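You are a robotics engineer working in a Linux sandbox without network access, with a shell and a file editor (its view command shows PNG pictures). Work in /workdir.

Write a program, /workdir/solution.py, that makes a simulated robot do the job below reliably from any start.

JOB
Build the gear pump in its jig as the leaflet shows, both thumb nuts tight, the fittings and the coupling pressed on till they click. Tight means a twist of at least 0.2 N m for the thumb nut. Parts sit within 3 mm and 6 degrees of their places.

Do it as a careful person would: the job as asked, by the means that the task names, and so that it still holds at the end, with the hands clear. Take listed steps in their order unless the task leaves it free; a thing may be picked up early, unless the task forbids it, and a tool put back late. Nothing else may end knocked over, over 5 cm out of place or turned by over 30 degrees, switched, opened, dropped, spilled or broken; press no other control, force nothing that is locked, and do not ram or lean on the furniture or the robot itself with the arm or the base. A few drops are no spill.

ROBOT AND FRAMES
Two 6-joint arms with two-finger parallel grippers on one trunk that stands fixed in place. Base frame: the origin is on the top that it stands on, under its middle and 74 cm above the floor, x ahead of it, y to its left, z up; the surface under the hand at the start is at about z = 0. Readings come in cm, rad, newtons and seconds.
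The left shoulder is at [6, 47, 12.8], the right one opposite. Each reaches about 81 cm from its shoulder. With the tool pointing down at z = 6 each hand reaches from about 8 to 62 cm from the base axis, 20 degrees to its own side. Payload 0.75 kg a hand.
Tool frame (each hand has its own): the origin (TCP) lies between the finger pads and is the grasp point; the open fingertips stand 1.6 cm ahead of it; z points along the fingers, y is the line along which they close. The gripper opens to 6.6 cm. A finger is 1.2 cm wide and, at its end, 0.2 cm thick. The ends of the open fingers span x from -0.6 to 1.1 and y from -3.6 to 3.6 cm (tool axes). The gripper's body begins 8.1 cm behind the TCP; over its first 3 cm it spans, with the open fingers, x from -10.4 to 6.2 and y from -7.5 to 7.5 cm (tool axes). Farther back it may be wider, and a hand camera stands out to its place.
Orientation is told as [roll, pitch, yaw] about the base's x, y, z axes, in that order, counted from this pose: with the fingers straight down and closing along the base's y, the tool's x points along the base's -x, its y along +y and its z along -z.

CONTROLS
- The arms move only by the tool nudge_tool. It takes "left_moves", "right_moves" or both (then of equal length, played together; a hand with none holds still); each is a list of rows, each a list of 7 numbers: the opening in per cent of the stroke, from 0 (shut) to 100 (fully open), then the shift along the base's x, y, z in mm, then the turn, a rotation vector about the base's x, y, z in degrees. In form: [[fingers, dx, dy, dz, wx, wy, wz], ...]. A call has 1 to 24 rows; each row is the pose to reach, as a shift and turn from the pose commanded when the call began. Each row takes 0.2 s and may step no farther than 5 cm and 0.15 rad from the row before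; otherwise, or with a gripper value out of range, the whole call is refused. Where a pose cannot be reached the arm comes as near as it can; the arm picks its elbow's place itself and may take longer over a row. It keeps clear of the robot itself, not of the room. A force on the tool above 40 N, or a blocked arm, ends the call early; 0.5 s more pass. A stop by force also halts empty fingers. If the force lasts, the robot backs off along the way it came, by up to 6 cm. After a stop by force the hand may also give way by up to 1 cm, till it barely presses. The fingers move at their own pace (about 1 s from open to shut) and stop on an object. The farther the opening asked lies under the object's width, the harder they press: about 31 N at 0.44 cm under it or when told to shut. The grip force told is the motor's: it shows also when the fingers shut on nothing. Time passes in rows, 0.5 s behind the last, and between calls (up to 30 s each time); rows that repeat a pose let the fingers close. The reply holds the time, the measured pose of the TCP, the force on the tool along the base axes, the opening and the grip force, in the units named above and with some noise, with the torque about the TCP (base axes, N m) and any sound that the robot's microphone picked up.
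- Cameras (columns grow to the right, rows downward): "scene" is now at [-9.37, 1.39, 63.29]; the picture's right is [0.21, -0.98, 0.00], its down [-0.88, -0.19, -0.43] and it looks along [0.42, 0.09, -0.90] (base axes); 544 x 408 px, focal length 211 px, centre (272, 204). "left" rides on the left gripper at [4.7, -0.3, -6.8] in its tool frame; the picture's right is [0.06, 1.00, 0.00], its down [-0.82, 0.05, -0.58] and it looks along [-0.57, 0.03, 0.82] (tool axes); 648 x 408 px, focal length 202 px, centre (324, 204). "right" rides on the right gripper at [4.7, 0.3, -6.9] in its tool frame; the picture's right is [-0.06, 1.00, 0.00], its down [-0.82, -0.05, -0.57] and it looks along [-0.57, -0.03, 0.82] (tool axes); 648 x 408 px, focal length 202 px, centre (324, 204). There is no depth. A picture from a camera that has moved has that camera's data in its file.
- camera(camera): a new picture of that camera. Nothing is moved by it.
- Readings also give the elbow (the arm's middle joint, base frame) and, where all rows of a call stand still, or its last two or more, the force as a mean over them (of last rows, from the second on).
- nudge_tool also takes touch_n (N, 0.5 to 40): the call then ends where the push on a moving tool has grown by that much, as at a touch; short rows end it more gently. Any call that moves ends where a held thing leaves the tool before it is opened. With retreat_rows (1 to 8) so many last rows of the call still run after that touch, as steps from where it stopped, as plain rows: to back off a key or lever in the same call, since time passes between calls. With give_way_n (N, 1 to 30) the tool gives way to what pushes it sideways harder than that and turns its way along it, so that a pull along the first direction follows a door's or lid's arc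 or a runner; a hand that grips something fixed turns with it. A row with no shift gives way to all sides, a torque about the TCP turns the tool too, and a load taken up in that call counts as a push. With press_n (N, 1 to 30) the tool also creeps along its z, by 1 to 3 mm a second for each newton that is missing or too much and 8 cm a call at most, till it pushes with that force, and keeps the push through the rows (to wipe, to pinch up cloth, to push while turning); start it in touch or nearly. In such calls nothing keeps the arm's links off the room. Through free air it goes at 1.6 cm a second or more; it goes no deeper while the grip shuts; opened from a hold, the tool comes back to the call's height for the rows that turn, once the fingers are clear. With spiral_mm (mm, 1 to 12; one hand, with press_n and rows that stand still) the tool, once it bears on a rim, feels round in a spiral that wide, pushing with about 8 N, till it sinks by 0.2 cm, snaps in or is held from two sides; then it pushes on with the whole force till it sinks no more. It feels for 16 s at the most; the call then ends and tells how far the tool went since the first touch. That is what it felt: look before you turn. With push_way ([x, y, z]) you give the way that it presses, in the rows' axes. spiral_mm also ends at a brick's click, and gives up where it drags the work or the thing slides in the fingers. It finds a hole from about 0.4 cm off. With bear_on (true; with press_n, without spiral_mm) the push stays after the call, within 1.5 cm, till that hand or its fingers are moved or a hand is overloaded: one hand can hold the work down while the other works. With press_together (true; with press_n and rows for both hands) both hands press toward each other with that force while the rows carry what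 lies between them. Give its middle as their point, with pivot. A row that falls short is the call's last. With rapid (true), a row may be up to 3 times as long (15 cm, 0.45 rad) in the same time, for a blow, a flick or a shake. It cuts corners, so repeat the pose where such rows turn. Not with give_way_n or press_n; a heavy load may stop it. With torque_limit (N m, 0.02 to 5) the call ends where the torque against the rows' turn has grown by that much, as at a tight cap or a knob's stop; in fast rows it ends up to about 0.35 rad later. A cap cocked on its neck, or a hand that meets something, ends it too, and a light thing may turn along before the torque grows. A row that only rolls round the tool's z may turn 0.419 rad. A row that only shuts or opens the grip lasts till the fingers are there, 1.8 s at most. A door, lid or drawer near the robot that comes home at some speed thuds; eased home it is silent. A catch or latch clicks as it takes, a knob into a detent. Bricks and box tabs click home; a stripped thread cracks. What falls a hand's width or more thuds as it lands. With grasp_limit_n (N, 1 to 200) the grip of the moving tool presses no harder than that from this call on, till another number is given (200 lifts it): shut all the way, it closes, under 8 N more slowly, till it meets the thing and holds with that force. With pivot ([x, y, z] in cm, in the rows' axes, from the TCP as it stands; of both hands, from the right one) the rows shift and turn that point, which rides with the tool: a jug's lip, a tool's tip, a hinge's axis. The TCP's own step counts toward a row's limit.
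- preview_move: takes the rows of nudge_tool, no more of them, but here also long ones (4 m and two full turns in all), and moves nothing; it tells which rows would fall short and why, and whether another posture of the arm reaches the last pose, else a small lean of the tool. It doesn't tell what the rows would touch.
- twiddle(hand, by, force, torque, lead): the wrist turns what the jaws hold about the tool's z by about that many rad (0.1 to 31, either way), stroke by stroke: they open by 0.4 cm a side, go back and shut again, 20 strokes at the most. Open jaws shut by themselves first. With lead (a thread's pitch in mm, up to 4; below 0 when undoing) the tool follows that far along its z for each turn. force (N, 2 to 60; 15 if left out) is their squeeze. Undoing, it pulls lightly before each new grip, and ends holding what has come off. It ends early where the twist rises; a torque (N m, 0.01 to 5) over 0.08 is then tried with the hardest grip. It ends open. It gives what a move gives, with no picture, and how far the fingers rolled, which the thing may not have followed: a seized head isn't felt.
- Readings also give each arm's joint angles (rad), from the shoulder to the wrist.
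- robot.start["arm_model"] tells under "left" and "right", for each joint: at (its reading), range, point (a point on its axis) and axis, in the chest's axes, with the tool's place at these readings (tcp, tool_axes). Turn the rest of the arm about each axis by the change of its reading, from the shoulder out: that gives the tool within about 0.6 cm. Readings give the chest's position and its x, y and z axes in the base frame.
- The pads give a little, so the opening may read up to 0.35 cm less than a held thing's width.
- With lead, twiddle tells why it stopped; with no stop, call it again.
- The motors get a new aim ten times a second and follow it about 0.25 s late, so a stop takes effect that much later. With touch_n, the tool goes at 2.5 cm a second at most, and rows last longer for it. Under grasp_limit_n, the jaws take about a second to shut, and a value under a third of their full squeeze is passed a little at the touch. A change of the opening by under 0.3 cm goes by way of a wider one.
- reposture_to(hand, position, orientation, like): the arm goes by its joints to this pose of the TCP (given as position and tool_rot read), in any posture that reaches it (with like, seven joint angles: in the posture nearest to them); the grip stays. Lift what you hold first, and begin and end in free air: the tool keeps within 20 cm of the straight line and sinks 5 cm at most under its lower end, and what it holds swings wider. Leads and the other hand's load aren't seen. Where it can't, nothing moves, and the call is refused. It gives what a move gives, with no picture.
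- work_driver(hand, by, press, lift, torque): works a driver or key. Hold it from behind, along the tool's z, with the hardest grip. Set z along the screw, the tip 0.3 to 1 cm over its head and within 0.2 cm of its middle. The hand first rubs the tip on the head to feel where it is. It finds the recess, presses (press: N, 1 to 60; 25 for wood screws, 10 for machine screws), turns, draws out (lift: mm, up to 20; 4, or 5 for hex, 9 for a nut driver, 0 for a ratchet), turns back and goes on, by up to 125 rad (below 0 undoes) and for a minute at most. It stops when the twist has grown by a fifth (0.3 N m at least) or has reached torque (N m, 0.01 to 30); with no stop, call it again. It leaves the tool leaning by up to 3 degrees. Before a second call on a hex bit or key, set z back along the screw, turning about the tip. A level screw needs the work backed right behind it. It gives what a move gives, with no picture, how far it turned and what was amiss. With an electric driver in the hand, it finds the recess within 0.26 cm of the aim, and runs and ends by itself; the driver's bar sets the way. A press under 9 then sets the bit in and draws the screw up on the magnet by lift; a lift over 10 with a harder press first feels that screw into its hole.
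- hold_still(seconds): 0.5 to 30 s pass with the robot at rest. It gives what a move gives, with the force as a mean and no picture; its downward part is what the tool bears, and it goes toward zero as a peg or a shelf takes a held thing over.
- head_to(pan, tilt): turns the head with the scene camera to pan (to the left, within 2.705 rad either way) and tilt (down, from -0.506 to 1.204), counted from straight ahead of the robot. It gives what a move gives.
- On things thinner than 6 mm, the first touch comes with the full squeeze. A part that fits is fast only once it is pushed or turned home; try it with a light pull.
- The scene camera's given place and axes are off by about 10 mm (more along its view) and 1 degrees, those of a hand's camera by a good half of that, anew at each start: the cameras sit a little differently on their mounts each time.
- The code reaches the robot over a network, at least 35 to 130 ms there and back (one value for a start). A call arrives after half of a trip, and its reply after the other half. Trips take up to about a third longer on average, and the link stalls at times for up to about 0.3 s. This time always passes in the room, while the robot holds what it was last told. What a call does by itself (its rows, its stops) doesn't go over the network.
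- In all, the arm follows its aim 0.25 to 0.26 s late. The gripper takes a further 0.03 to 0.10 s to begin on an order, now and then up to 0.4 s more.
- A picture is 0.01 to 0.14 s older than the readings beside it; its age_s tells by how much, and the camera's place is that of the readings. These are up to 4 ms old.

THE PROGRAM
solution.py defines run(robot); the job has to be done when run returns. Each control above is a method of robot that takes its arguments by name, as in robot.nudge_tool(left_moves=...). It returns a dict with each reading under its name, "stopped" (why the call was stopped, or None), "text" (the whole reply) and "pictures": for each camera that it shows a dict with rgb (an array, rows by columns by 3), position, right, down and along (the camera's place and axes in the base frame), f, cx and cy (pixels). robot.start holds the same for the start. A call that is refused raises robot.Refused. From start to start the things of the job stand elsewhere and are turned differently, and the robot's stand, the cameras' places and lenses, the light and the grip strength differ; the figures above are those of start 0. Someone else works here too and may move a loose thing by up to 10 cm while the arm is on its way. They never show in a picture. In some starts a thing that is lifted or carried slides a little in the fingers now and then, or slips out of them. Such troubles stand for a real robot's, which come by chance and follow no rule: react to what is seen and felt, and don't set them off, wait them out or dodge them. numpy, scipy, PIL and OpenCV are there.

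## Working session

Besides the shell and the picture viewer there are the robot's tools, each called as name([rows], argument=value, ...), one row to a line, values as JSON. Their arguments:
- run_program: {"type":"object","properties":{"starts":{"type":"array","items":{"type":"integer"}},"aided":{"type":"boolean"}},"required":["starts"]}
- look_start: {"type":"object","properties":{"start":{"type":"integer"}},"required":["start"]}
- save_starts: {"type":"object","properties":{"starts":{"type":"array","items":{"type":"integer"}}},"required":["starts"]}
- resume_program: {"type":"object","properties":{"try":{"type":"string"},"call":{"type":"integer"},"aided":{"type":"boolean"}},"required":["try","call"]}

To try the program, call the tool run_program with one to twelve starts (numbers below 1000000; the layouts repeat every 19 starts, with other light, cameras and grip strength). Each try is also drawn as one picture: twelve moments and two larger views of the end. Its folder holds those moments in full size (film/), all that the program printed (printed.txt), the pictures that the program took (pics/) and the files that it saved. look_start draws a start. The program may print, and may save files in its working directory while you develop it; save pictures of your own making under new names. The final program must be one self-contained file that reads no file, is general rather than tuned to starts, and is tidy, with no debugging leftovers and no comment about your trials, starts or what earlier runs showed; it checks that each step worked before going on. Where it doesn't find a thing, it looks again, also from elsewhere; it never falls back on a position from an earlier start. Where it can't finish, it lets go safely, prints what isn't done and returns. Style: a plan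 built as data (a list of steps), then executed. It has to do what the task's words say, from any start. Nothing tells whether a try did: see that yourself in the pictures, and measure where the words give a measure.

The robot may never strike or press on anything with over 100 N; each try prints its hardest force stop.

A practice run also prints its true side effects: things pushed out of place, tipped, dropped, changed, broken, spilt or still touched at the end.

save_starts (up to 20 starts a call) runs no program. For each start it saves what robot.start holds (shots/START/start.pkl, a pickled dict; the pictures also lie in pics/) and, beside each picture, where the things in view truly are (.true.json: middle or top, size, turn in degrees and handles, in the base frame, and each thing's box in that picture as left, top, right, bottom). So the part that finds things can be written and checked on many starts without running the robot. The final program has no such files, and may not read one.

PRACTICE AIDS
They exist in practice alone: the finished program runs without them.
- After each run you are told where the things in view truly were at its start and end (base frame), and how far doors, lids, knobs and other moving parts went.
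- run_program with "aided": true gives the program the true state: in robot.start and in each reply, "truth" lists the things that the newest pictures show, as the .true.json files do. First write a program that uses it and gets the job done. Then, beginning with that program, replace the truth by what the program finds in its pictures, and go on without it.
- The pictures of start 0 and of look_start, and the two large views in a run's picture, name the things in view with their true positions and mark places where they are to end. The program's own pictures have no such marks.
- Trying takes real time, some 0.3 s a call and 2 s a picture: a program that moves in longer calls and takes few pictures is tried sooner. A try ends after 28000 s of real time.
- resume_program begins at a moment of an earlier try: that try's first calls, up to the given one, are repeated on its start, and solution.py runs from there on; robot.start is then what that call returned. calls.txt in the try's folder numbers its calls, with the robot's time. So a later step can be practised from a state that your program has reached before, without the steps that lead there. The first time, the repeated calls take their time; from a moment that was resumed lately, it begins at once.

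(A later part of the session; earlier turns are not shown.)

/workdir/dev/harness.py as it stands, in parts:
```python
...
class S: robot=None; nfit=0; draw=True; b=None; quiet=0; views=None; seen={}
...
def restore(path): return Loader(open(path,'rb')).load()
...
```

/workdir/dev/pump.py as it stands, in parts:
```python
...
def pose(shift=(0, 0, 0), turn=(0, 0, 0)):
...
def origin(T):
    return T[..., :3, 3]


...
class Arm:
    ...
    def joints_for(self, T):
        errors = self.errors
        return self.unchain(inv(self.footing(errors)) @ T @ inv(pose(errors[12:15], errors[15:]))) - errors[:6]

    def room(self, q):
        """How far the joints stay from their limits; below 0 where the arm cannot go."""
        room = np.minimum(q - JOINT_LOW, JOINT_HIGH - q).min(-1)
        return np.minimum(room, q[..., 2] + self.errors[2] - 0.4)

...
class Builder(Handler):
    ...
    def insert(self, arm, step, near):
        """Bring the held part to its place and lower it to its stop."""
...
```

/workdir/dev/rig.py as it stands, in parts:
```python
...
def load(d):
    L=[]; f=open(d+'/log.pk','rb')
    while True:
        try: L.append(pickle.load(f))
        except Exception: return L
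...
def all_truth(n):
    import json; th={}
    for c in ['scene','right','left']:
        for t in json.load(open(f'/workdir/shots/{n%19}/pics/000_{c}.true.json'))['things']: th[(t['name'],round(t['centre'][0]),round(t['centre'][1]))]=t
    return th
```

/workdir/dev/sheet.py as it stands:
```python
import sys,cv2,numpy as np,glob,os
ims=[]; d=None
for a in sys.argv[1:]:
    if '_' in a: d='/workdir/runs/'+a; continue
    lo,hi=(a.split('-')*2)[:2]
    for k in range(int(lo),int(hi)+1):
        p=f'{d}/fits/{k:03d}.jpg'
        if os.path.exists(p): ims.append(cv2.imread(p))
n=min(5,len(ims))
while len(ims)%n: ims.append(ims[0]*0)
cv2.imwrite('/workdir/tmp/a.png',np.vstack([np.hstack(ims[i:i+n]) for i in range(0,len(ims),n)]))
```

```bash
cd /workdir; for k in 0 4 6 8 10 11 12 15 17 18; do echo "=== $k"; cat runs/026_start$k/printed.txt | cut -c1-200 | head -40; done
```

```text
=== 0
Fitting the idler axle: the idler axle is not where it was.
Fitting the idler axle: the idler axle was missed by the fingers.
Fitting the idler axle: the idler axle was missed by the fingers.
Fitting the idler axle: the idler axle was missed by the fingers.
Fitting the idler axle: the idler axle was missed by the fingers.
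Fitting the idler axle: the idler axle was missed by the fingers.
Fitting the idler axle: the idler axle was missed by the fingers.
Fitting the idler axle: the idler axle was missed by the fingers.
Fitting the idler axle: the idler axle was missed by the fingers.
Fitting the idler axle: the idler axle was missed by the fingers.
Stopped: the idler axle could not be fitted. Not fitted: idler axle, dowel, dowel, drive gear, idler gear, housing, cover, washer, washer, bush, thumb nut, thumb nut, inlet fitting, outlet fitting, co
=== 4
Fitting the drive gear: the drive gear is not where it was.
Fitting the drive gear: the right arm was stopped on its way.
Fitting the drive gear: the left arm was stopped on its way.
Fitting the washer: row 3 steps farther than a row can; nothing moved.
Fitting the thumb nut: the thumb nut lies where no hand can take it.
Fitting the thumb nut: the thumb nut lies where no hand can take it.
Fitting the thumb nut: the thumb nut lies where no hand can take it.
Fitting the thumb nut: the thumb nut lies where no hand can take it.
Fitting the thumb nut: the thumb nut lies where no hand can take it.
Fitting the thumb nut: the thumb nut lies where no hand can take it.
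Fitting the thumb nut: the thumb nut lies where no hand can take it.
Fitting the thumb nut: the thumb nut lies where no hand can take it.
Fitting the thumb nut: the thumb nut lies where no hand can take it.
Fitting the thumb nut: the thumb nut lies where no hand can take it.
Stopped: the thumb nut could not be fitted. Not fitted: thumb nut, thumb nut, inlet fitting, outlet fitting, coupling.
=== 6
Fitting the idler axle: the idler axle is not where it was.
Fitting the idler axle: the idler axle lies where no hand can take it.
Fitting the idler axle: the idler axle lies where no hand can take it.
Fitting the idler axle: the idler axle lies where no hand can take it.
Fitting the idler axle: the idler axle lies where no hand can take it.
Fitting the idler axle: the idler axle lies where no hand can take it.
Fitting the idler axle: the idler axle lies where no hand can take it.
Fitting the idler axle: the idler axle lies where no hand can take it.
Fitting the idler axle: the idler axle lies where no hand can take it.
Fitting the idler axle: the idler axle lies where no hand can take it.
Stopped: the idler axle could not be fitted. Not fitted: idler axle, dowel, dowel, drive gear, idler gear, housing, cover, washer, washer, bush, thumb nut, thumb nut, inlet fitting, outlet fitting, co
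=== 8
Fitting the idler axle: the idler axle lies where no hand can take it.
Fitting the idler axle: the idler axle lies where no hand can take it.
Fitting the idler axle: the idler axle lies where no hand can take it.
Fitting the idler axle: the idler axle lies where no hand can take it.
Fitting the idler axle: the idler axle lies where no hand can take it.
Fitting the idler axle: the idler axle lies where no hand can take it.
Fitting the idler axle: the idler axle lies where no hand can take it.
Fitting the idler axle: the idler axle lies where no hand can take it.
Fitting the idler axle: the idler axle lies where no hand can take it.
Fitting the idler axle: the idler axle lies where no hand can take it.
Stopped: the idler axle could not be fitted. Not fitted: idler axle, dowel, dowel, drive gear, idler gear, housing, cover, washer, washer, bush, thumb nut, thumb nut, inlet fitting, outlet fitting, co
=== 10
Fitting the idler axle: the idler axle does not go in.
Fitting the idler axle: the idler axle was missed by the fingers.
Fitting the idler axle: the idler axle does not go in.
Fitting the idler axle: the idler axle is not where it was.
Fitting the idler axle: the idler axle is not where it was.
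Fitting the thumb nut: the thumb nut is not where it was.
The pump is built.
=== 11
Fitting the thumb nut: the thumb nut lies where no hand can take it.
Fitting the thumb nut: the thumb nut lies where no hand can take it.
Fitting the thumb nut: the thumb nut lies where no hand can take it.
Fitting the thumb nut: the thumb nut lies where no hand can take it.
Fitting the thumb nut: the thumb nut lies where no hand can take it.
Fitting the thumb nut: the thumb nut lies where no hand can take it.
Fitting the thumb nut: the thumb nut lies where no hand can take it.
Fitting the thumb nut: the thumb nut lies where no hand can take it.
Fitting the thumb nut: the thumb nut lies where no hand can take it.
Fitting the thumb nut: the thumb nut lies where no hand can take it.
Stopped: the thumb nut could not be fitted. Not fitted: thumb nut, thumb nut, inlet fitting, outlet fitting, coupling.
=== 12
Fitting the washer: row 3 steps farther than a row can; nothing moved.
Fitting the thumb nut: the thumb nut lies where no hand can take it.
Fitting the thumb nut: the thumb nut lies where no hand can take it.
Fitting the thumb nut: the thumb nut lies where no hand can take it.
Fitting the thumb nut: the thumb nut lies where no hand can take it.
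Fitting the thumb nut: the thumb nut lies where no hand can take it.
Fitting the thumb nut: the thumb nut lies where no hand can take it.
Fitting the thumb nut: the thumb nut lies where no hand can take it.
Fitting the thumb nut: the thumb nut lies where no hand can take it.
Fitting the thumb nut: the thumb nut lies where no hand can take it.
Fitting the thumb nut: the thumb nut lies where no hand can take it.
Stopped: the thumb nut could not be fitted. Not fitted: thumb nut, thumb nut, inlet fitting, outlet fitting, coupling.
=== 15
Stopped: list index out of range. Not fitted: idler axle, dowel, dowel, drive gear, idler gear, housing, cover, washer, washer, bush, thumb nut, thumb nut, inlet fitting, outlet fitting, coupling.
=== 17
Fitting the idler axle: the idler axle is not where it was.
Fitting the dowel: the dowel is not seen in its seat.
Fitting the dowel: the dowel does not go in.
Fitting the thumb nut: the thumb nut lies where no hand can take it.
Fitting the thumb nut: the thumb nut lies where no hand can take it.
Fitting the thumb nut: the thumb nut lies where no hand can take it.
Fitting the thumb nut: the thumb nut lies where no hand can take it.
Fitting the thumb nut: the thumb nut lies where no hand can take it.
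Fitting the thumb nut: the thumb nut lies where no hand can take it.
Fitting the thumb nut: the thumb nut lies where no hand can take it.
Fitting the thumb nut: the thumb nut lies where no hand can take it.
Fitting the thumb nut: the thumb nut lies where no hand can take it.
Fitting the thumb nut: the thumb nut lies where no hand can take it.
Stopped: the thumb nut could not be fitted. Not fitted: thumb nut, thumb nut, inlet fitting, outlet fitting, coupling.
=== 18
Fitting the idler axle: the left arm was stopped on its way.
Fitting the idler axle: the left arm was stopped on its way.
Fitting the idler axle: the idler axle is not where it was.
Fitting the idler axle: the idler axle is not where it was.
Fitting the idler axle: the idler axle lies where no hand can take it.
Fitting the idler axle: the idler axle was missed by the fingers.
Fitting the idler axle: the idler axle was missed by the fingers.
Fitting the idler axle: the idler axle was missed by the fingers.
Fitting the idler axle: the idler axle was missed by the fingers.
Fitting the idler axle: the idler axle was missed by the fingers.
Stopped: the idler axle could not be fitted. Not fitted: idler axle, dowel, dowel, drive gear, idler gear, housing, cover, washer, washer, bush, thumb nut, thumb nut, inlet fitting, outlet fitting, co
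```

```bash
cd /workdir; grep -A25 FATAL runs/026_start15/dbg.txt | head -50; head -30 runs/026_start15/dbg.txt | cut -c1-160; grep -h '!' runs/026_start*/dbg.txt | cut -c1-200 | awk '{$1="";print}' | sort | uniq -c | sort -rn | head -30
```

```text
FATAL Traceback (most recent call last):
  File "/workdir/dev/harness.py", line 93, in w
    try: return g(*a)
                ~^^^^
  File "/workdir/dev/harness.py", line 27, in w
    r=g(*a,**k); after(r,*a,**k); return r
  File "/workdir/dev/pump.py", line 1752, in carry_out
    if self.attempt(step):
       ~~~~~~~~~~~~^^^^^^
  File "/workdir/dev/pump.py", line 1715, in attempt
    hold = self.grasp(thing, hold, step.kind.steepest if hold.goal is goal else 1.0)
  File "/workdir/dev/pump.py", line 1484, in grasp
    self.measure(self.first_look(arm, thing, hold.take, over), thing)
    ~~~~~~~~~~~~^^^^^^^^^^^^^^^^^^^^^^^^^^^^^^^^^^^^^^^^^^^^^^^^^^^^^
  File "/workdir/dev/pump.py", line 1231, in measure
    found = best_of(recognise([view], thing.kind, T, thing.doubt + JITTER, others) for T in (self.guesses(thing) if rough else [thing.pose]))
  File "/workdir/dev/pump.py", line 396, in best_of
    return max(fits, key=lambda found: found.merit)
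  File "/workdir/dev/pump.py", line 1231, in <genexpr>
    found = best_of(recognise([view], thing.kind, T, thing.doubt + JITTER, others) for T in (self.guesses(thing) if rough else [thing.pose]))
                    ~~~~~~~~~^^^^^^^^^^^^^^^^^^^^^^^^^^^^^^^^^^^^^^^^^^^^^^^^^^^^^
  File "/workdir/dev/harness.py", line 27, in w
    r=g(*a,**k); after(r,*a,**k); return r
                 ~~~~~^^^^^^^^^^
  File "/workdir/dev/harness.py", line 51, in onrec
    say(f'  #{S.nfit} c{robot.n} {who} {kind.name} {f(gap(expected,r.pose)*MM)} n{r.count} merit {r.merit:.2f} {vs(kind,r.pose)}')
  spot jig 0.64 [35.5 -6.0 0.0] 0
  spot leaflet 0.72 [53.0 -8.0 0.0] -4
  spot carton 0.31 [53.5 -45.0 0.0] 172
  #1 c6 fit fingers [1.5 -3.3 -3.9 -0.1 -0.2 -0.1] sup 0.97 n106
  #2 c9 fit jig [2.3 5.1 -4.9 -0.7 3.6 -0.4] sup 1.00 n349
  #3 c12 fit jig [-3.5 -5.2 5.8 -1.1 -0.4 0.6] sup 0.95 n357
  #4 c14 fit jig [4.1 -2.6 2.1 0.1 -0.5 0.0] sup 0.92 n323
  #5 c16 fit jig [1.0 -1.1 -1.0 -0.2 -0.1 -0.1] sup 0.93 n319
  #6 c18 fit jig [2.0 -1.7 -0.7 -0.2 -0.1 -0.4] sup 0.95 n318
  #7 c20 fit jig [1.5 -1.4 1.4 -0.4 -0.4 -0.0] sup 0.95 n362
  #8 c22 fit jig [-0.8 0.9 -0.6 -0.1 -0.3 0.1] sup 0.88 n370
  #9 c22 fit fingers [6.9 -4.3 -1.6 -0.2 -0.1 0.7] sup 0.94 n106
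  #10 c26 fit jig [-17.7 -6.4 -2.2 1.0 -0.1 -0.5] sup 1.00 n309
  #11 c29 fit jig [-1.2 1.2 0.7 -0.6 0.2 0.4] sup 0.96 n354
  #12 c31 fit jig [1.6 2.7 0.9 0.5 0.1 0.3] sup 0.98 n293
  #13 c33 fit jig [0.4 0.4 -0.5 0.2 -0.2 -0.1] sup 0.95 n284
  #14 c35 fit jig [1.0 1.0 -0.2 0.1 0.0 -0.0] sup 1.00 n337
  #15 c37 fit jig [0.2 0.7 -0.0 0.1 0.3 -0.1] sup 0.99 n333
  #16 c39 fit jig [-0.2 0.9 -1.1 -0.1 0.1 -0.0] sup 0.96 n363
  #17 c53 fit jig [-12.1 1.0 6.2 0.6 -0.9 0.4] sup 0.99 n372
  spot housing 0.71 [36.0 19.5 0.0] -176
  spot cover 0.49 [48.0 25.5 0.0] -96
  spot shaft block 0.79 [26.0 13.0 0.0] 72
  spot fitting block 0.78 [26.0 -28.5 0.0] 92
  spot ribbed rest 0.47 [20.0 -10.0 0.0] 76
  spot thumb nut 0.69 [43.2 -20.2 0.0] 0
  spot thumb nut 0.63 [14.2 -5.8 0.0] 0
  spot coupling 0.67 [38.2 -34.0 0.0] 0
  spot idler gear 0.50 [45.0 -8.0 0.0] 0
  spot bush 0.64 [32.2 -32.8 0.0] 0
      3  ! {'heard': 'snap'}
      2  ! {'stopped': 'stopped in row 4 (right hand): the torque grew by the amount asked; the commanded pose is now the measured one'}
      1  ! {'right hand out of reach, approached as far as the arm can': "row 3 (row 3: the arm would meet the robot's body; short by 1.8 cm and 0.035 rad)"}
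      1  ! {'left hand out of reach, approached as far as the arm can': "row 2 (row 2: the arm would meet the robot's body; short by 3.0 cm and 0.07 rad)"}
      1  ! {'left hand out of reach, approached as far as the arm can': "row 19 (row 19: the arm would meet the robot's body; short by 1.6 cm and 0.017 rad)"}
      1  ! {'left hand out of reach, approached as far as the arm can': "row 18 (row 18: the arm would meet the robot's body; short by 1.2 cm and 0.035 rad)"}
```

```bash
cd /workdir; grep -A45 FATAL runs/026_start15/dbg.txt | tail -22; echo; for k in 0 4 6 8 10 11 12 15 17 18; do echo "=== $k"; grep -E 'spot (idler axle|drive gear|carton|leaflet)' runs/026_start$k/dbg.txt | head -4; python - <<E
import sys; sys.path.insert(0,'dev'); import rig
for t in rig.all_truth($k).values():
    if t['name'] in('idler axle','drive gear','pump base'): print('   true',t['name'],t['centre'],t['tilt'])
E
done
```

```text
    found = best_of(recognise([view], thing.kind, T, thing.doubt + JITTER, others) for T in (self.guesses(thing) if rough else [thing.pose]))
  File "/workdir/dev/pump.py", line 396, in best_of
    return max(fits, key=lambda found: found.merit)
  File "/workdir/dev/pump.py", line 1231, in <genexpr>
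    found = best_of(recognise([view], thing.kind, T, thing.doubt + JITTER, others) for T in (self.guesses(thing) if rough else [thing.pose]))
                    ~~~~~~~~~^^^^^^^^^^^^^^^^^^^^^^^^^^^^^^^^^^^^^^^^^^^^^^^^^^^^^
  File "/workdir/dev/harness.py", line 27, in w
    r=g(*a,**k); after(r,*a,**k); return r
                 ~~~~~^^^^^^^^^^
  File "/workdir/dev/harness.py", line 51, in onrec
    say(f'  #{S.nfit} c{robot.n} {who} {kind.name} {f(gap(expected,r.pose)*MM)} n{r.count} merit {r.merit:.2f} {vs(kind,r.pose)}')
                                                                                                                ~~^^^^^^^^^^^^^
  File "/workdir/dev/harness.py", line 34, in vs
    c=carry(T,kind.middle[None])[0]+(base_true()-origin(S.b.jig))*[1,1,0]
                                     ~~~~~~~~~^^
  File "/workdir/dev/harness.py", line 30, in base_true
    if not hasattr(S,'base'): S.base=np.array([t for t in rig.all_truth(rig.start_no()).values() if t['name']=='pump base'][0]['centre'])
                                              ~~~~~~~~~~~~~~~~~~~~~~~~~~~~~~~~~~~~~~~~~~~~~~~~~~~~~~~~~~~~~~~~~~~~~~~~~~~~~^^^
IndexError: list index out of range

== c57 end t 138 cpu 27 03:51
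rss 296

=== 0
  spot leaflet 0.76 [43.5 -6.0 0.0] 0
  spot carton 0.32 [56.0 -41.0 0.0] 164
  spot drive gear 0.57 [36.2 4.2 0.0] 0
  spot idler axle 0.56 [-1.2 -6.0 0.0] 0
   true idler axle [21.0, 7.7, 1.4] 54
   true drive gear [36.7, 4.3, 3.1] 0
   true pump base [26.5, 4.0, 3.8] 0
=== 4
  spot leaflet 0.71 [55.0 -9.0 0.0] 0
  spot carton 0.33 [64.5 -46.5 0.0] 0
  spot drive gear 0.63 [-5.0 -6.2 0.0] 0
  spot idler axle 0.59 [45.2 -3.5 0.0] 0
   true idler axle [45.0, -3.3, 1.9] 0
   true drive gear [30.1, -5.7, 3.1] 0
   true pump base [36.5, -6.0, 3.8] 0
=== 6
  spot leaflet 0.68 [53.0 -6.5 0.0] -4
  spot carton 0.33 [54.0 -45.0 0.0] 172
  spot drive gear 0.82 [12.2 27.5 0.0] 0
  spot idler axle 0.65 [52.8 -29.2 0.0] 0
   true idler axle [43.6, 6.9, 1.9] 0
   true drive gear [11.5, 27.6, 3.1] 0
   true pump base [36.5, -6.0, 3.8] 0
=== 8
  spot leaflet 0.74 [50.5 -8.5 0.0] 4
  spot carton 0.31 [53.0 -45.0 0.0] 172
  spot drive gear 0.94 [8.5 16.0 0.0] 0
  spot idler axle 0.72 [58.2 -30.2 0.0] 0
   true drive gear [8.2, 16.2, 3.1] 0
   true pump base [36.5, -6.0, 3.8] 0
=== 10
  spot leaflet 0.76 [46.5 -6.0 0.0] 0
  spot carton 0.32 [47.0 -45.0 0.0] 172
  spot drive gear 0.66 [40.0 -5.0 0.0] 0
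  spot idler axle 0.63 [16.5 5.0 0.0] 0
   true idler axle [16.6, 5.3, 1.9] 0
   true drive gear [39.9, -4.6, 3.1] 0
   true pump base [26.5, -6.0, 3.8] 0
=== 11
  spot leaflet 0.69 [58.0 -14.0 0.0] 0
  spot carton 0.38 [56.5 -45.5 0.0] 176
  spot drive gear 0.76 [14.0 17.5 0.0] 0
  spot idler axle 0.87 [23.0 31.2 0.0] 0
   true idler axle [23.7, 31.2, 1.9] 0
   true drive gear [14.7, 17.3, 3.1] 0
   true pump base [36.5, -6.0, 3.8] 0
=== 12
  spot leaflet 0.72 [54.0 -3.5 0.0] 0
  spot carton 0.35 [54.0 -46.0 0.0] 176
  spot drive gear 0.75 [32.5 17.0 0.0] 0
  spot idler axle 0.65 [25.2 -5.5 0.0] 0
   true idler axle [24.5, -5.7, 1.9] 0
   true drive gear [31.8, 16.7, 3.1] 0
   true pump base [36.5, -6.0, 3.8] 0
=== 15
  spot leaflet 0.72 [53.0 -8.0 0.0] -4
  spot carton 0.31 [53.5 -45.0 0.0] 172
  spot drive gear 0.49 [46.0 -0.8 0.0] 0
  spot idler axle 0.75 [5.0 -3.5 0.0] 0
   true idler axle [48.6, 6.2, 1.9] 0
   true drive gear [46.0, -1.0, 3.1] 0
=== 17
  spot leaflet 0.71 [54.5 -1.0 0.0] 0
  spot carton 0.39 [54.0 -45.5 0.0] 176
  spot drive gear 0.77 [19.0 -22.8 0.0] 0
  spot idler axle 0.68 [-1.0 36.2 0.0] 0
   true idler axle [29.0, -2.5, 1.9] 0
   true drive gear [18.7, -22.6, 3.1] 0
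   true pump base [36.5, -6.0, 3.8] 0
=== 18
  spot leaflet 0.74 [51.5 -2.0 0.0] -4
  spot carton 0.36 [54.5 -45.5 0.0] 176
  spot drive gear 0.59 [16.2 23.0 0.0] 0
  spot idler axle 0.55 [-4.5 8.2 0.0] 0
   true idler axle [17.3, 4.6, 1.9] 0
   true drive gear [46.8, 5.5, 3.1] 0
   true pump base [36.5, -6.0, 3.8] 0
```

```bash
cd /workdir; cat > tmp/u1.py <<'E'
import sys; sys.path.insert(0,'dev')
from fake import *
import glob
for k in (4,11,12,17):
    run=f'026_start{k}'
    cks=sorted(int(os.path.basename(p)[:-3]) for p in glob.glob(f'/workdir/runs/{run}/ck/*.pk'))
    S.robot=None
    b,tag=restore(f'/workdir/runs/{run}/ck/{cks[-1]}.pk')
    print(run,tag,'jig',origin(b.jig))
    for a in b.arms:
        print(a.side,a.links,a.shoulder,a.errors[:6])
        for stud in STUDS:
            for z in (7.8,8.5,9.7,12):
                T=b.jig@pose((*stud,z))@DOWN@pose(-NUT.pinch)
                q=a.joints_for(T); print('   ',stud,z,q,'%.2f'%a.room(q))
L=rig.load('/workdir/runs/026_start4'); print(L[0][2]['arm_model']['right']['range'])
E
python tmp/u1.py; python - <<'E'
import sys; sys.path.insert(0,'/workdir/dev'); import rig
for k in range(19):
    T=rig.all_truth(k).values()
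    print(k,[(t['name'],t['centre'],t['tilt']) for t in T if t['name'] in('idler axle','pump base','drive gear') or t['tilt']>3])
E
```

```text
026_start4 end jig [36.98 -5.89  0.  ]
left [30.59 30.   19.97] [ 6.01 47.01 12.81] [ 0.01  0.   -0.01 -0.02  0.01 -0.01]
    (0, 5.4) 7.8 [-1.01  1.06  0.48  0.02  1.59 -0.98] -0.02
    (0, 5.4) 8.5 [-1.01  1.07  0.45  0.02  1.62 -0.98] -0.05
    (0, 5.4) 9.7 [-1.01  1.07  0.4   0.02  1.67 -0.98] -0.10
    (0, 5.4) 12 [-1.01  1.11  0.24  0.02  1.78 -0.98] -0.26
    (0, -5.4) 7.8 [-1.1   1.33  0.01  0.02  1.79 -1.07] -0.49
    (0, -5.4) 8.5 [-1.1   1.32  0.01  0.02  1.8  -1.07] -0.49
    (0, -5.4) 9.7 [-1.1   1.31  0.01  0.02  1.82 -1.07] -0.49
    (0, -5.4) 12 [-1.1   1.27  0.01  0.02  1.85 -1.07] -0.49
right [30.59 30.   19.98] [  6.01 -46.99  12.81] [-0.   -0.    0.    0.02 -0.03 -0.05]
    (0, 5.4) 7.8 [ 0.99  1.02  0.56 -0.02  1.59  1.03] 0.06
    (0, 5.4) 8.5 [ 0.99  1.02  0.54 -0.02  1.61  1.03] 0.04
    (0, 5.4) 9.7 [ 0.99  1.02  0.49 -0.02  1.66  1.03] -0.01
    (0, 5.4) 12 [ 0.99  1.04  0.38 -0.02  1.75  1.04] -0.12
    (0, -5.4) 7.8 [ 0.86  0.66  1.2  -0.02  1.31  0.91] 0.69
    (0, -5.4) 8.5 [ 0.86  0.65  1.19 -0.02  1.33  0.91] 0.69
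    (0, -5.4) 9.7 [ 0.86  0.64  1.16 -0.02  1.37  0.91] 0.66
    (0, -5.4) 12 [ 0.86  0.62  1.11 -0.02  1.44  0.91] 0.61
026_start11 end jig [36.33 -5.86  0.  ]
left [30.59 30.   19.97] [ 6.01 46.98 12.8 ] [ 0.   -0.01  0.01  0.03  0.02 -0.02]
    (0, 5.4) 7.8 [-1.    1.03  0.53 -0.03  1.55 -0.98] 0.03
    (0, 5.4) 8.5 [-1.    1.03  0.51 -0.03  1.58 -0.98] 0.01
    (0, 5.4) 9.7 [-1.    1.04  0.46 -0.03  1.62 -0.98] -0.04
    (0, 5.4) 12 [-1.    1.06  0.34 -0.03  1.72 -0.98] -0.16
    (0, -5.4) 7.8 [-1.09  1.34 -0.01 -0.03  1.79 -1.07] -0.51
    (0, -5.4) 8.5 [-1.09  1.33 -0.01 -0.03  1.8  -1.07] -0.51
    (0, -5.4) 9.7 [-1.09  1.31 -0.01 -0.03  1.81 -1.07] -0.51
    (0, -5.4) 12 [-1.09  1.28 -0.01 -0.03  1.85 -1.07] -0.51
right [30.59 29.99 19.98] [  6.01 -47.02  12.8 ] [ 0.04 -0.01 -0.   -0.09 -0.   -0.04]
    (0, 5.4) 7.8 [0.96 0.98 0.63 0.08 1.54 1.02] 0.13
    (0, 5.4) 8.5 [0.96 0.98 0.6  0.08 1.56 1.02] 0.10
    (0, 5.4) 9.7 [0.96 0.98 0.56 0.08 1.6  1.02] 0.06
    (0, 5.4) 12 [0.96 0.99 0.47 0.08 1.69 1.02] -0.03
    (0, -5.4) 7.8 [0.83 0.63 1.23 0.08 1.28 0.9 ] 0.72
    (0, -5.4) 8.5 [0.83 0.63 1.22 0.08 1.3  0.9 ] 0.72
    (0, -5.4) 9.7 [0.83 0.62 1.2  0.08 1.34 0.9 ] 0.70
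    (0, -5.4) 12 [0.83 0.6  1.15 0.08 1.4  0.9 ] 0.65
026_start12 end jig [37.05 -5.69  0.  ]
left [30.59 30.   19.97] [ 6.02 47.   12.8 ] [-0.01 -0.01 -0.    0.05 -0.02  0.  ]
    (0, 5.4) 7.8 [-0.98  1.06  0.49 -0.05  1.61 -0.99] -0.01
    (0, 5.4) 8.5 [-0.98  1.06  0.46 -0.05  1.63 -0.99] -0.04
    (0, 5.4) 9.7 [-0.98  1.06  0.41 -0.05  1.68 -0.99] -0.09
    (0, 5.4) 12 [-0.98  1.1   0.27 -0.05  1.79 -0.99] -0.23
    (0, -5.4) 7.8 [-1.07  1.34  0.   -0.05  1.82 -1.08] -0.50
    (0, -5.4) 8.5 [-1.07  1.33  0.   -0.05  1.83 -1.08] -0.50
    (0, -5.4) 9.7 [-1.07  1.31  0.   -0.05  1.85 -1.08] -0.50
    (0, -5.4) 12 [-1.07  1.28  0.   -0.05  1.88 -1.08] -0.50
right [30.59 30.   19.97] [  6.02 -47.    12.8 ] [-0.01 -0.    0.    0.05 -0.02 -0.08]
    (0, 5.4) 7.8 [ 1.    1.04  0.53 -0.06  1.61  1.07] 0.03
    (0, 5.4) 8.5 [ 1.    1.04  0.5  -0.06  1.63  1.07] 0.00
    (0, 5.4) 9.7 [ 1.    1.05  0.45 -0.06  1.68  1.07] -0.05
    (0, 5.4) 12 [ 1.    1.07  0.33 -0.06  1.78  1.06] -0.17
    (0, -5.4) 7.8 [ 0.88  0.67  1.18 -0.06  1.32  0.94] 0.68
    (0, -5.4) 8.5 [ 0.88  0.66  1.17 -0.06  1.34  0.94] 0.67
    (0, -5.4) 9.7 [ 0.88  0.65  1.15 -0.06  1.38  0.94] 0.65
    (0, -5.4) 12 [ 0.88  0.64  1.09 -0.06  1.44  0.94] 0.59
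026_start17 end jig [36.75 -6.13  0.  ]
left [30.58 30.01 19.97] [ 6.   47.01 12.81] [-0.01 -0.    0.01  0.   -0.04  0.06]
    (0, 5.4) 7.8 [-0.99  1.08  0.44 -0.01  1.66 -1.05] -0.06
    (0, 5.4) 8.5 [-0.99  1.09  0.41 -0.01  1.68 -1.05] -0.09
    (0, 5.4) 9.7 [-0.99  1.1   0.35 -0.01  1.73 -1.05] -0.15
    (0, 5.4) 12 [-0.99  1.15  0.17 -0.01  1.86 -1.06] -0.33
    (0, -5.4) 7.8 [-1.08  1.34 -0.01 -0.01  1.84 -1.14] -0.51
    (0, -5.4) 8.5 [-1.08  1.33 -0.01 -0.01  1.85 -1.15] -0.51
    (0, -5.4) 9.7 [-1.08  1.31 -0.01 -0.01  1.87 -1.15] -0.51
    (0, -5.4) 12 [-1.08  1.28 -0.01 -0.01  1.9  -1.15] -0.51
right [30.59 29.99 19.98] [  6.   -46.99  12.81] [-0.01  0.   -0.01  0.02  0.01 -0.05]
    (0, 5.4) 7.8 [ 1.    1.    0.6  -0.03  1.54  1.04] 0.10
    (0, 5.4) 8.5 [ 1.    1.    0.58 -0.03  1.56  1.04] 0.08
    (0, 5.4) 9.7 [ 1.    1.    0.54 -0.03  1.6   1.04] 0.04
    (0, 5.4) 12 [ 1.    1.01  0.43 -0.03  1.69  1.04] -0.07
    (0, -5.4) 7.8 [ 0.88  0.64  1.23 -0.03  1.27  0.92] 0.71
    (0, -5.4) 8.5 [ 0.88  0.63  1.21 -0.03  1.29  0.92] 0.71
    (0, -5.4) 9.7 [ 0.88  0.62  1.19 -0.03  1.32  0.92] 0.69
    (0, -5.4) 12 [ 0.88  0.61  1.14 -0.03  1.39  0.91] 0.64
[[-3.05433, 3.05433], [-1.81514, 1.22173], [0.0, 0.0], [0.03491, 3.10669], [-3.05433, 3.05433], [-1.8326, 2.19911], [-3.05433, 3.05433]]
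0 [('idler axle', [21.0, 7.7, 1.4], 54), ('drive gear', [36.7, 4.3, 3.1], 0), ('pump base', [26.5, 4.0, 3.8], 0)]
1 [('drive gear', [24.5, 41.2, 3.1], 0), ('pump base', [31.5, -1.0, 3.8], 0)]
2 [('idler axle', [27.3, 30.3, 1.9], 0), ('drive gear', [47.5, -16.6, 3.1], 0), ('pump base', [36.5, -6.0, 3.8], 0)]
3 [('idler axle', [24.8, 13.8, 1.9], 0), ('drive gear', [34.8, 4.9, 3.1], 0), ('pump base', [26.5, -1.0, 3.8], 0)]
4 [('idler axle', [45.0, -3.3, 1.9], 0), ('drive gear', [30.1, -5.7, 3.1], 0), ('pump base', [36.5, -6.0, 3.8], 0)]
5 [('idler axle', [1.7, 27.7, 1.9], 0), ('drive gear', [8.1, 15.8, 3.1], 0), ('pump base', [26.5, -6.0, 3.8], 0)]
6 [('idler axle', [43.6, 6.9, 1.9], 0), ('drive gear', [11.5, 27.6, 3.1], 0), ('pump base', [36.5, -6.0, 3.8], 0)]
7 [('idler axle', [33.4, 6.9, 1.9], 0), ('drive gear', [17.9, 29.4, 3.1], 0), ('pump base', [26.5, -6.0, 3.8], 0)]
8 [('drive gear', [8.2, 16.2, 3.1], 0), ('pump base', [36.5, -6.0, 3.8], 0)]
9 [('idler axle', [50.8, 2.0, 1.9], 0), ('drive gear', [5.4, 13.8, 3.1], 0), ('pump base', [36.5, -6.0, 3.8], 0)]
10 [('idler axle', [16.6, 5.3, 1.9], 0), ('drive gear', [39.9, -4.6, 3.1], 0), ('pump base', [26.5, -6.0, 3.8], 0)]
11 [('idler axle', [23.7, 31.2, 1.9], 0), ('drive gear', [14.7, 17.3, 3.1], 0), ('pump base', [36.5, -6.0, 3.8], 0)]
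12 [('idler axle', [24.5, -5.7, 1.9], 0), ('drive gear', [31.8, 16.7, 3.1], 0), ('pump base', [36.5, -6.0, 3.8], 0)]
13 [('idler axle', [18.0, 4.7, 1.9], 0), ('drive gear', [20.0, 12.3, 3.1], 0), ('pump base', [26.5, 4.0, 3.8], 0)]
14 [('idler axle', [11.1, -18.5, 1.9], 0), ('drive gear', [32.4, 6.4, 3.1], 0), ('pump base', [26.5, -6.0, 3.8], 0)]
15 [('idler axle', [48.6, 6.2, 1.9], 0), ('drive gear', [46.0, -1.0, 3.1], 0)]
16 [('idler axle', [12.6, 35.6, 1.9], 0), ('drive gear', [30.6, 32.3, 3.1], 0), ('pump base', [26.5, -6.0, 3.8], 0)]
17 [('idler axle', [29.0, -2.5, 1.9], 0), ('drive gear', [18.7, -22.6, 3.1], 0), ('pump base', [36.5, -6.0, 3.8], 0)]
18 [('idler axle', [17.3, 4.6, 1.9], 0), ('drive gear', [46.8, 5.5, 3.1], 0), ('pump base', [36.5, -6.0, 3.8], 0)]
```

```bash
cd /workdir; for k in 6 8 18; do echo "=== $k"; grep -E 'INSPECT|TROUBLE|hold|spot idler axle|measure' runs/026_start$k/dbg.txt | cut -c1-190 | head -42; done
```

```text
=== 6
  spot idler axle 0.65 [52.8 -29.2 0.0] 0
  hold idler axle [52.8 -29.2 0.0] -> [36.6 -8.0 1.8] right 19.5 leans 15 15 yaws 75 -76
  #18 c55 measure idler axle [14.7 11.5 0.4 -0.0 0.0 0.0] n52 merit 0.84 true ?
  hold idler axle [54.2 -28.1 0.0] -> [36.6 -8.0 1.8] right 46.5 leans 15 15 yaws 60 -76
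  #19 c58 measure idler axle [0.0 0.0 0.0 -0.0 0.0 -0.0] n16 merit -0.11 true ?
TROUBLE c58 the idler axle is not where it was
  #22 c66 INSPECT idler axle at [54.2 -28.1 1.9] -> [58.1 -28.7 1.0] merit 1.07 sup 0.56 n197 true ? cpu 39
TROUBLE c66 the idler axle lies where no hand can take it
  #25 c75 INSPECT idler axle at [56.3 -28.5 0.7] -> [58.4 -28.5 0.1] merit 0.96 sup 0.52 n220 true ? cpu 60
TROUBLE c75 the idler axle lies where no hand can take it
  #28 c84 INSPECT idler axle at [56.5 -28.4 0.1] -> [54.9 -25.1 0.5] merit 1.09 sup 0.42 n114 true ? cpu 80
TROUBLE c84 the idler axle lies where no hand can take it
  #31 c93 INSPECT idler axle at [54.9 -27.0 0.6] -> [58.1 -28.6 0.5] merit 0.71 sup 0.56 n150 err [124.6 -349.0 -15.8] tilt 94/0 cpu 98
  spot idler axle 0.88 [54.8 -28.8 0.0] 0
  #34 c109 INSPECT idler axle at [54.8 -28.8 0.0] -> [58.0 -28.9 1.5] merit 1.03 sup 0.45 n219 true ? cpu 105
TROUBLE c109 the idler axle lies where no hand can take it
  #37 c118 INSPECT idler axle at [56.2 -28.6 0.9] -> [54.9 -25.1 0.6] merit 1.02 sup 0.52 n109 true ? cpu 121
TROUBLE c118 the idler axle lies where no hand can take it
  #40 c126 INSPECT idler axle at [54.8 -27.0 0.5] -> [58.2 -28.4 0.4] merit 0.74 sup 0.65 n124 true ? cpu 137
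  spot idler axle 0.67 [54.8 -28.8 0.0] 0
  #43 c144 INSPECT idler axle at [54.8 -28.8 0.0] -> [55.0 -25.1 0.8] merit 1.24 sup 0.63 n88 true ? cpu 145
TROUBLE c144 the idler axle lies where no hand can take it
  #46 c151 INSPECT idler axle at [54.9 -27.0 0.7] -> [58.3 -28.6 0.5] merit 0.62 sup 0.52 n151 err [126.0 -349.6 -13.0] tilt 88/0 cpu 159
  spot idler axle 0.49 [48.0 -15.0 0.0] 0
  #49 c167 INSPECT idler axle at [48.0 -15.0 0.0] -> [48.1 -16.1 0.2] merit 0.37 sup 0.23 n168 true ? cpu 166
  spot idler axle 0.49 [55.8 -29.2 0.0] 0
  #52 c174 INSPECT idler axle at [55.8 -29.2 0.0] -> [54.6 -28.4 0.4] merit 0.97 sup 0.49 n191 true ? cpu 173
TROUBLE c174 the idler axle lies where no hand can take it
  #55 c181 INSPECT idler axle at [55.5 -28.4 2.1] -> [58.1 -29.1 1.3] merit 1.01 sup 0.45 n200 true ? cpu 183
TROUBLE c181 the idler axle lies where no hand can take it
  #58 c187 INSPECT idler axle at [56.2 -28.7 1.0] -> [57.6 -29.0 2.4] merit 1.16 sup 0.50 n178 true ? cpu 196
=== 8
  spot idler axle 0.72 [58.2 -30.2 0.0] 0
TROUBLE c51 the idler axle lies where no hand can take it
  #20 c59 INSPECT idler axle at [58.2 -30.2 1.9] -> [55.9 -26.6 0.7] merit 1.04 sup 0.52 n113 err [430.9 -310.2 -11.5] tilt 88/0 cpu 37
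TROUBLE c59 the idler axle lies where no hand can take it
  #23 c68 INSPECT idler axle at [56.1 -28.5 0.8] -> [56.0 -26.6 0.4] merit 0.62 sup 0.45 n71 err [431.3 -310.0 -14.0] tilt 88/0 cpu 56
  spot idler axle 0.71 [57.0 -30.0 0.0] 0
  #26 c84 INSPECT idler axle at [57.0 -30.0 0.0] -> [59.6 -29.8 1.1] merit 1.08 sup 0.45 n195 err [446.8 -324.0 -10.6] tilt 99/0 cpu 67
TROUBLE c84 the idler axle lies where no hand can take it
  #29 c92 INSPECT idler axle at [57.7 -29.9 0.8] -> [55.9 -29.9 0.7] merit 0.97 sup 0.41 n234 err [437.2 -323.6 5.3] tilt 25/0 cpu 87
TROUBLE c92 the idler axle lies where no hand can take it
  #32 c102 INSPECT idler axle at [56.7 -29.8 2.4] -> [59.5 -29.4 0.2] merit 0.83 sup 0.45 n214 err [445.6 -321.9 -17.7] tilt 92/0 cpu 97
  spot idler axle 0.48 [56.2 -30.2 0.0] 0
  #35 c119 INSPECT idler axle at [56.2 -30.2 0.0] -> [55.8 -29.9 0.7] merit 1.06 sup 0.43 n181 err [438.0 -323.1 4.3] tilt 31/0 cpu 105
TROUBLE c119 the idler axle lies where no hand can take it
  #38 c127 INSPECT idler axle at [56.8 -29.8 2.3] -> [59.5 -29.5 0.5] merit 1.04 sup 0.47 n234 err [446.6 -322.9 -11.2] tilt 80/0 cpu 116
TROUBLE c127 the idler axle lies where no hand can take it
  #41 c137 INSPECT idler axle at [57.7 -29.8 0.8] -> [59.6 -30.0 1.3] merit 1.05 sup 0.56 n196 err [446.9 -325.2 -10.2] tilt 101/0 cpu 132
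TROUBLE c137 the idler axle lies where no hand can take it
  #44 c144 INSPECT idler axle at [57.7 -30.0 0.9] -> [55.9 -26.6 0.8] merit 1.14 sup 0.48 n94 err [430.5 -310.4 -11.7] tilt 91/0 cpu 147
TROUBLE c144 the idler axle lies where no hand can take it
  #47 c153 INSPECT idler axle at [56.1 -28.5 0.7] -> [56.9 -30.0 -0.3] merit 0.41 sup 0.74 n38 err [455.0 -325.7 -11.6] tilt 56/0 cpu 161
  spot idler axle 0.99 [56.2 -30.2 0.0] 0
  #50 c169 INSPECT idler axle at [56.2 -30.2 0.0] -> [59.6 -30.0 1.1] merit 0.97 sup 0.44 n181 err [447.2 -325.0 -10.7] tilt 98/0 cpu 168
TROUBLE c169 the idler axle lies where no hand can take it
  #53 c177 INSPECT idler axle at [57.7 -30.0 0.8] -> [55.7 -26.6 1.3] merit 1.05 sup 0.39 n106 err [430.2 -310.1 -8.7] tilt 98/0 cpu 182
=== 18
  spot idler axle 0.55 [-4.5 8.2 0.0] 0
  hold idler axle [-4.5 8.2 0.0] -> [36.2 -7.7 1.8] left 2.5 leans 22 22 yaws 165 120
TROUBLE c54 the left arm was stopped on its way
  hold idler axle [-4.5 8.2 0.0] -> [36.2 -7.7 1.8] left 3.1 leans 22 22 yaws 165 105
TROUBLE c56 the left arm was stopped on its way
  hold idler axle [-4.5 8.2 0.0] -> [36.2 -7.7 1.8] left 3.7 leans 22 22 yaws -60 -30
  #18 c60 measure idler axle [0.0 0.0 0.0 0.0 0.0 0.0] n78 merit 0.00 err [-214.9 38.0 -0.0] tilt 0/0
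TROUBLE c60 the idler axle is not where it was
  #21 c66 INSPECT idler axle at [-4.5 8.2 1.9] -> [-8.7 10.8 -0.3] merit 0.69 sup 0.25 n197 err [-256.1 44.9 -21.7] tilt 88/0 cpu 39
  spot idler axle 0.16 [-5.5 -5.0 0.0] 0
  spot idler axle 0.16 [-5.5 -5.0 0.0] 0
  spot idler axle 0.16 [-5.5 -5.0 0.0] 0
  spot idler axle 0.63 [52.2 18.8 0.0] 0
  #25 c109 INSPECT idler axle at [52.2 18.8 0.0] -> [55.9 18.7 0.8] merit 1.00 sup 0.44 n138 err [370.2 141.3 -13.9] tilt 100/0 cpu 57
  hold idler axle [55.9 18.7 0.8] -> [18.0 -10.0 0.0] left 63.6 leans 47 52 yaws 4 45
  #26 c111 measure idler axle [0.6 1.3 0.3 -0.3 1.0 -0.5] n55 merit 1.20 err [370.7 142.8 -13.3] tilt 99/0
  hold idler axle [55.9 18.9 0.9] -> [18.0 -10.0 0.0] left 68.5 leans 55 45 yaws 166 -120
  #27 c115 measure idler axle [-0.3 0.6 0.4 -0.0 0.2 -0.1] n53 merit 0.15 err [370.4 143.4 -12.9] tilt 98/0
TROUBLE c115 the idler axle is not where it was
  #30 c123 INSPECT idler axle at [54.1 18.7 0.6] -> [57.2 18.6 0.8] merit 1.15 sup 0.87 n75 err [382.9 141.4 -12.3] tilt 94/0 cpu 72
TROUBLE c123 the idler axle lies where no hand can take it
  #33 c131 INSPECT idler axle at [55.3 18.6 0.7] -> [57.3 18.3 0.3] merit 0.50 sup 0.88 n48 err [383.9 139.5 -16.1] tilt 92/0 cpu 85
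  spot idler axle 0.07 [45.0 24.8 0.0] 0
  spot idler axle 0.07 [45.0 24.8 0.0] 0
  spot idler axle 0.07 [45.0 24.8 0.0] 0
  spot idler axle 0.47 [48.5 23.5 0.0] 0
  #37 c176 INSPECT idler axle at [48.5 23.5 0.0] -> [44.6 23.4 1.3] merit 1.15 sup 0.55 n163 err [294.9 190.2 -6.4] tilt 90/0 cpu 99
  hold idler axle [44.6 23.4 1.3] -> [12.1 0.0 0.5] left 27.2 leans 15 0 yaws -177 180
  #38 c179 measure idler axle [0.0 0.4 -0.1 -0.0 -0.1 -0.1] n69 merit 0.90 err [294.9 190.6 -6.4] tilt 90/0
  hold idler axle [44.6 23.4 1.3] -> [12.1 0.0 0.5] left 27.6 leans 15 0 yaws -177 180
  #39 c182 measure idler axle [-0.5 -0.2 -0.3 -0.0 0.1 -0.0] n64 merit 0.91 err [294.5 190.4 -6.8] tilt 90/0
TROUBLE c190 the idler axle was missed by the fingers
  #42 c198 INSPECT idler axle at [46.4 23.5 1.2] -> [47.1 22.8 1.1] merit 0.84 sup 0.60 n64 err [282.5 183.6 -9.0] tilt 93/0 cpu 114
  spot idler axle 0.42 [48.8 22.8 0.0] 0
  #45 c213 INSPECT idler axle at [48.8 22.8 0.0] -> [48.4 19.6 1.0] merit 1.20 sup 0.77 n128 err [312.8 170.2 -9.3] tilt 90/0 cpu 122
  hold idler axle [48.4 19.6 1.0] -> [14.0 0.0 0.0] left 60.0 leans 55 52 yaws 121 180
  #46 c216 measure idler axle [-2.2 -0.0 1.5 -0.1 0.0 0.1] n69 merit 0.76 err [310.6 170.2 -7.8] tilt 90/0
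  hold idler axle [48.1 19.6 1.1] -> [14.0 0.0 0.0] left 50.1 leans 55 52 yaws 121 180
  #47 c219 measure idler axle [0.5 0.1 -0.0 -0.1 -0.0 -0.0] n56 merit 0.62 err [311.1 170.3 -7.9] tilt 90/0
TROUBLE c225 the idler axle was missed by the fingers
  #50 c232 INSPECT idler axle at [48.1 21.5 1.1] -> [44.9 22.7 0.4] merit 1.14 sup 0.56 n110 err [297.3 183.3 -9.5] tilt 72/0 cpu 138
  hold idler axle [44.9 22.7 0.4] -> [14.0 0.0 0.0] left 43.6 leans 20 52 yaws -179 0
```

```bash
cd /workdir; python dev/sheet.py 026_start6 18-22 26-28 41-43 026_start18 23-26 28-30 37-39 43-45; cp tmp/a.png tmp/b.png; ls runs/026_start6/pics | head -30
```

```text
000_left.json
000_left.png
000_right.json
000_right.png
000_scene.json
000_scene.png
007_scene.json
007_scene.png
011_left.json
011_left.png
015_left.json
015_left.png
018_left.json
018_left.png
020_left.json
020_left.png
023_left.json
023_left.png
025_left.json
025_left.png
028_left.json
028_left.png
033_right.json
033_right.png
036_right.json
036_right.png
038_right.json
038_right.png
041_right.json
041_right.png
```

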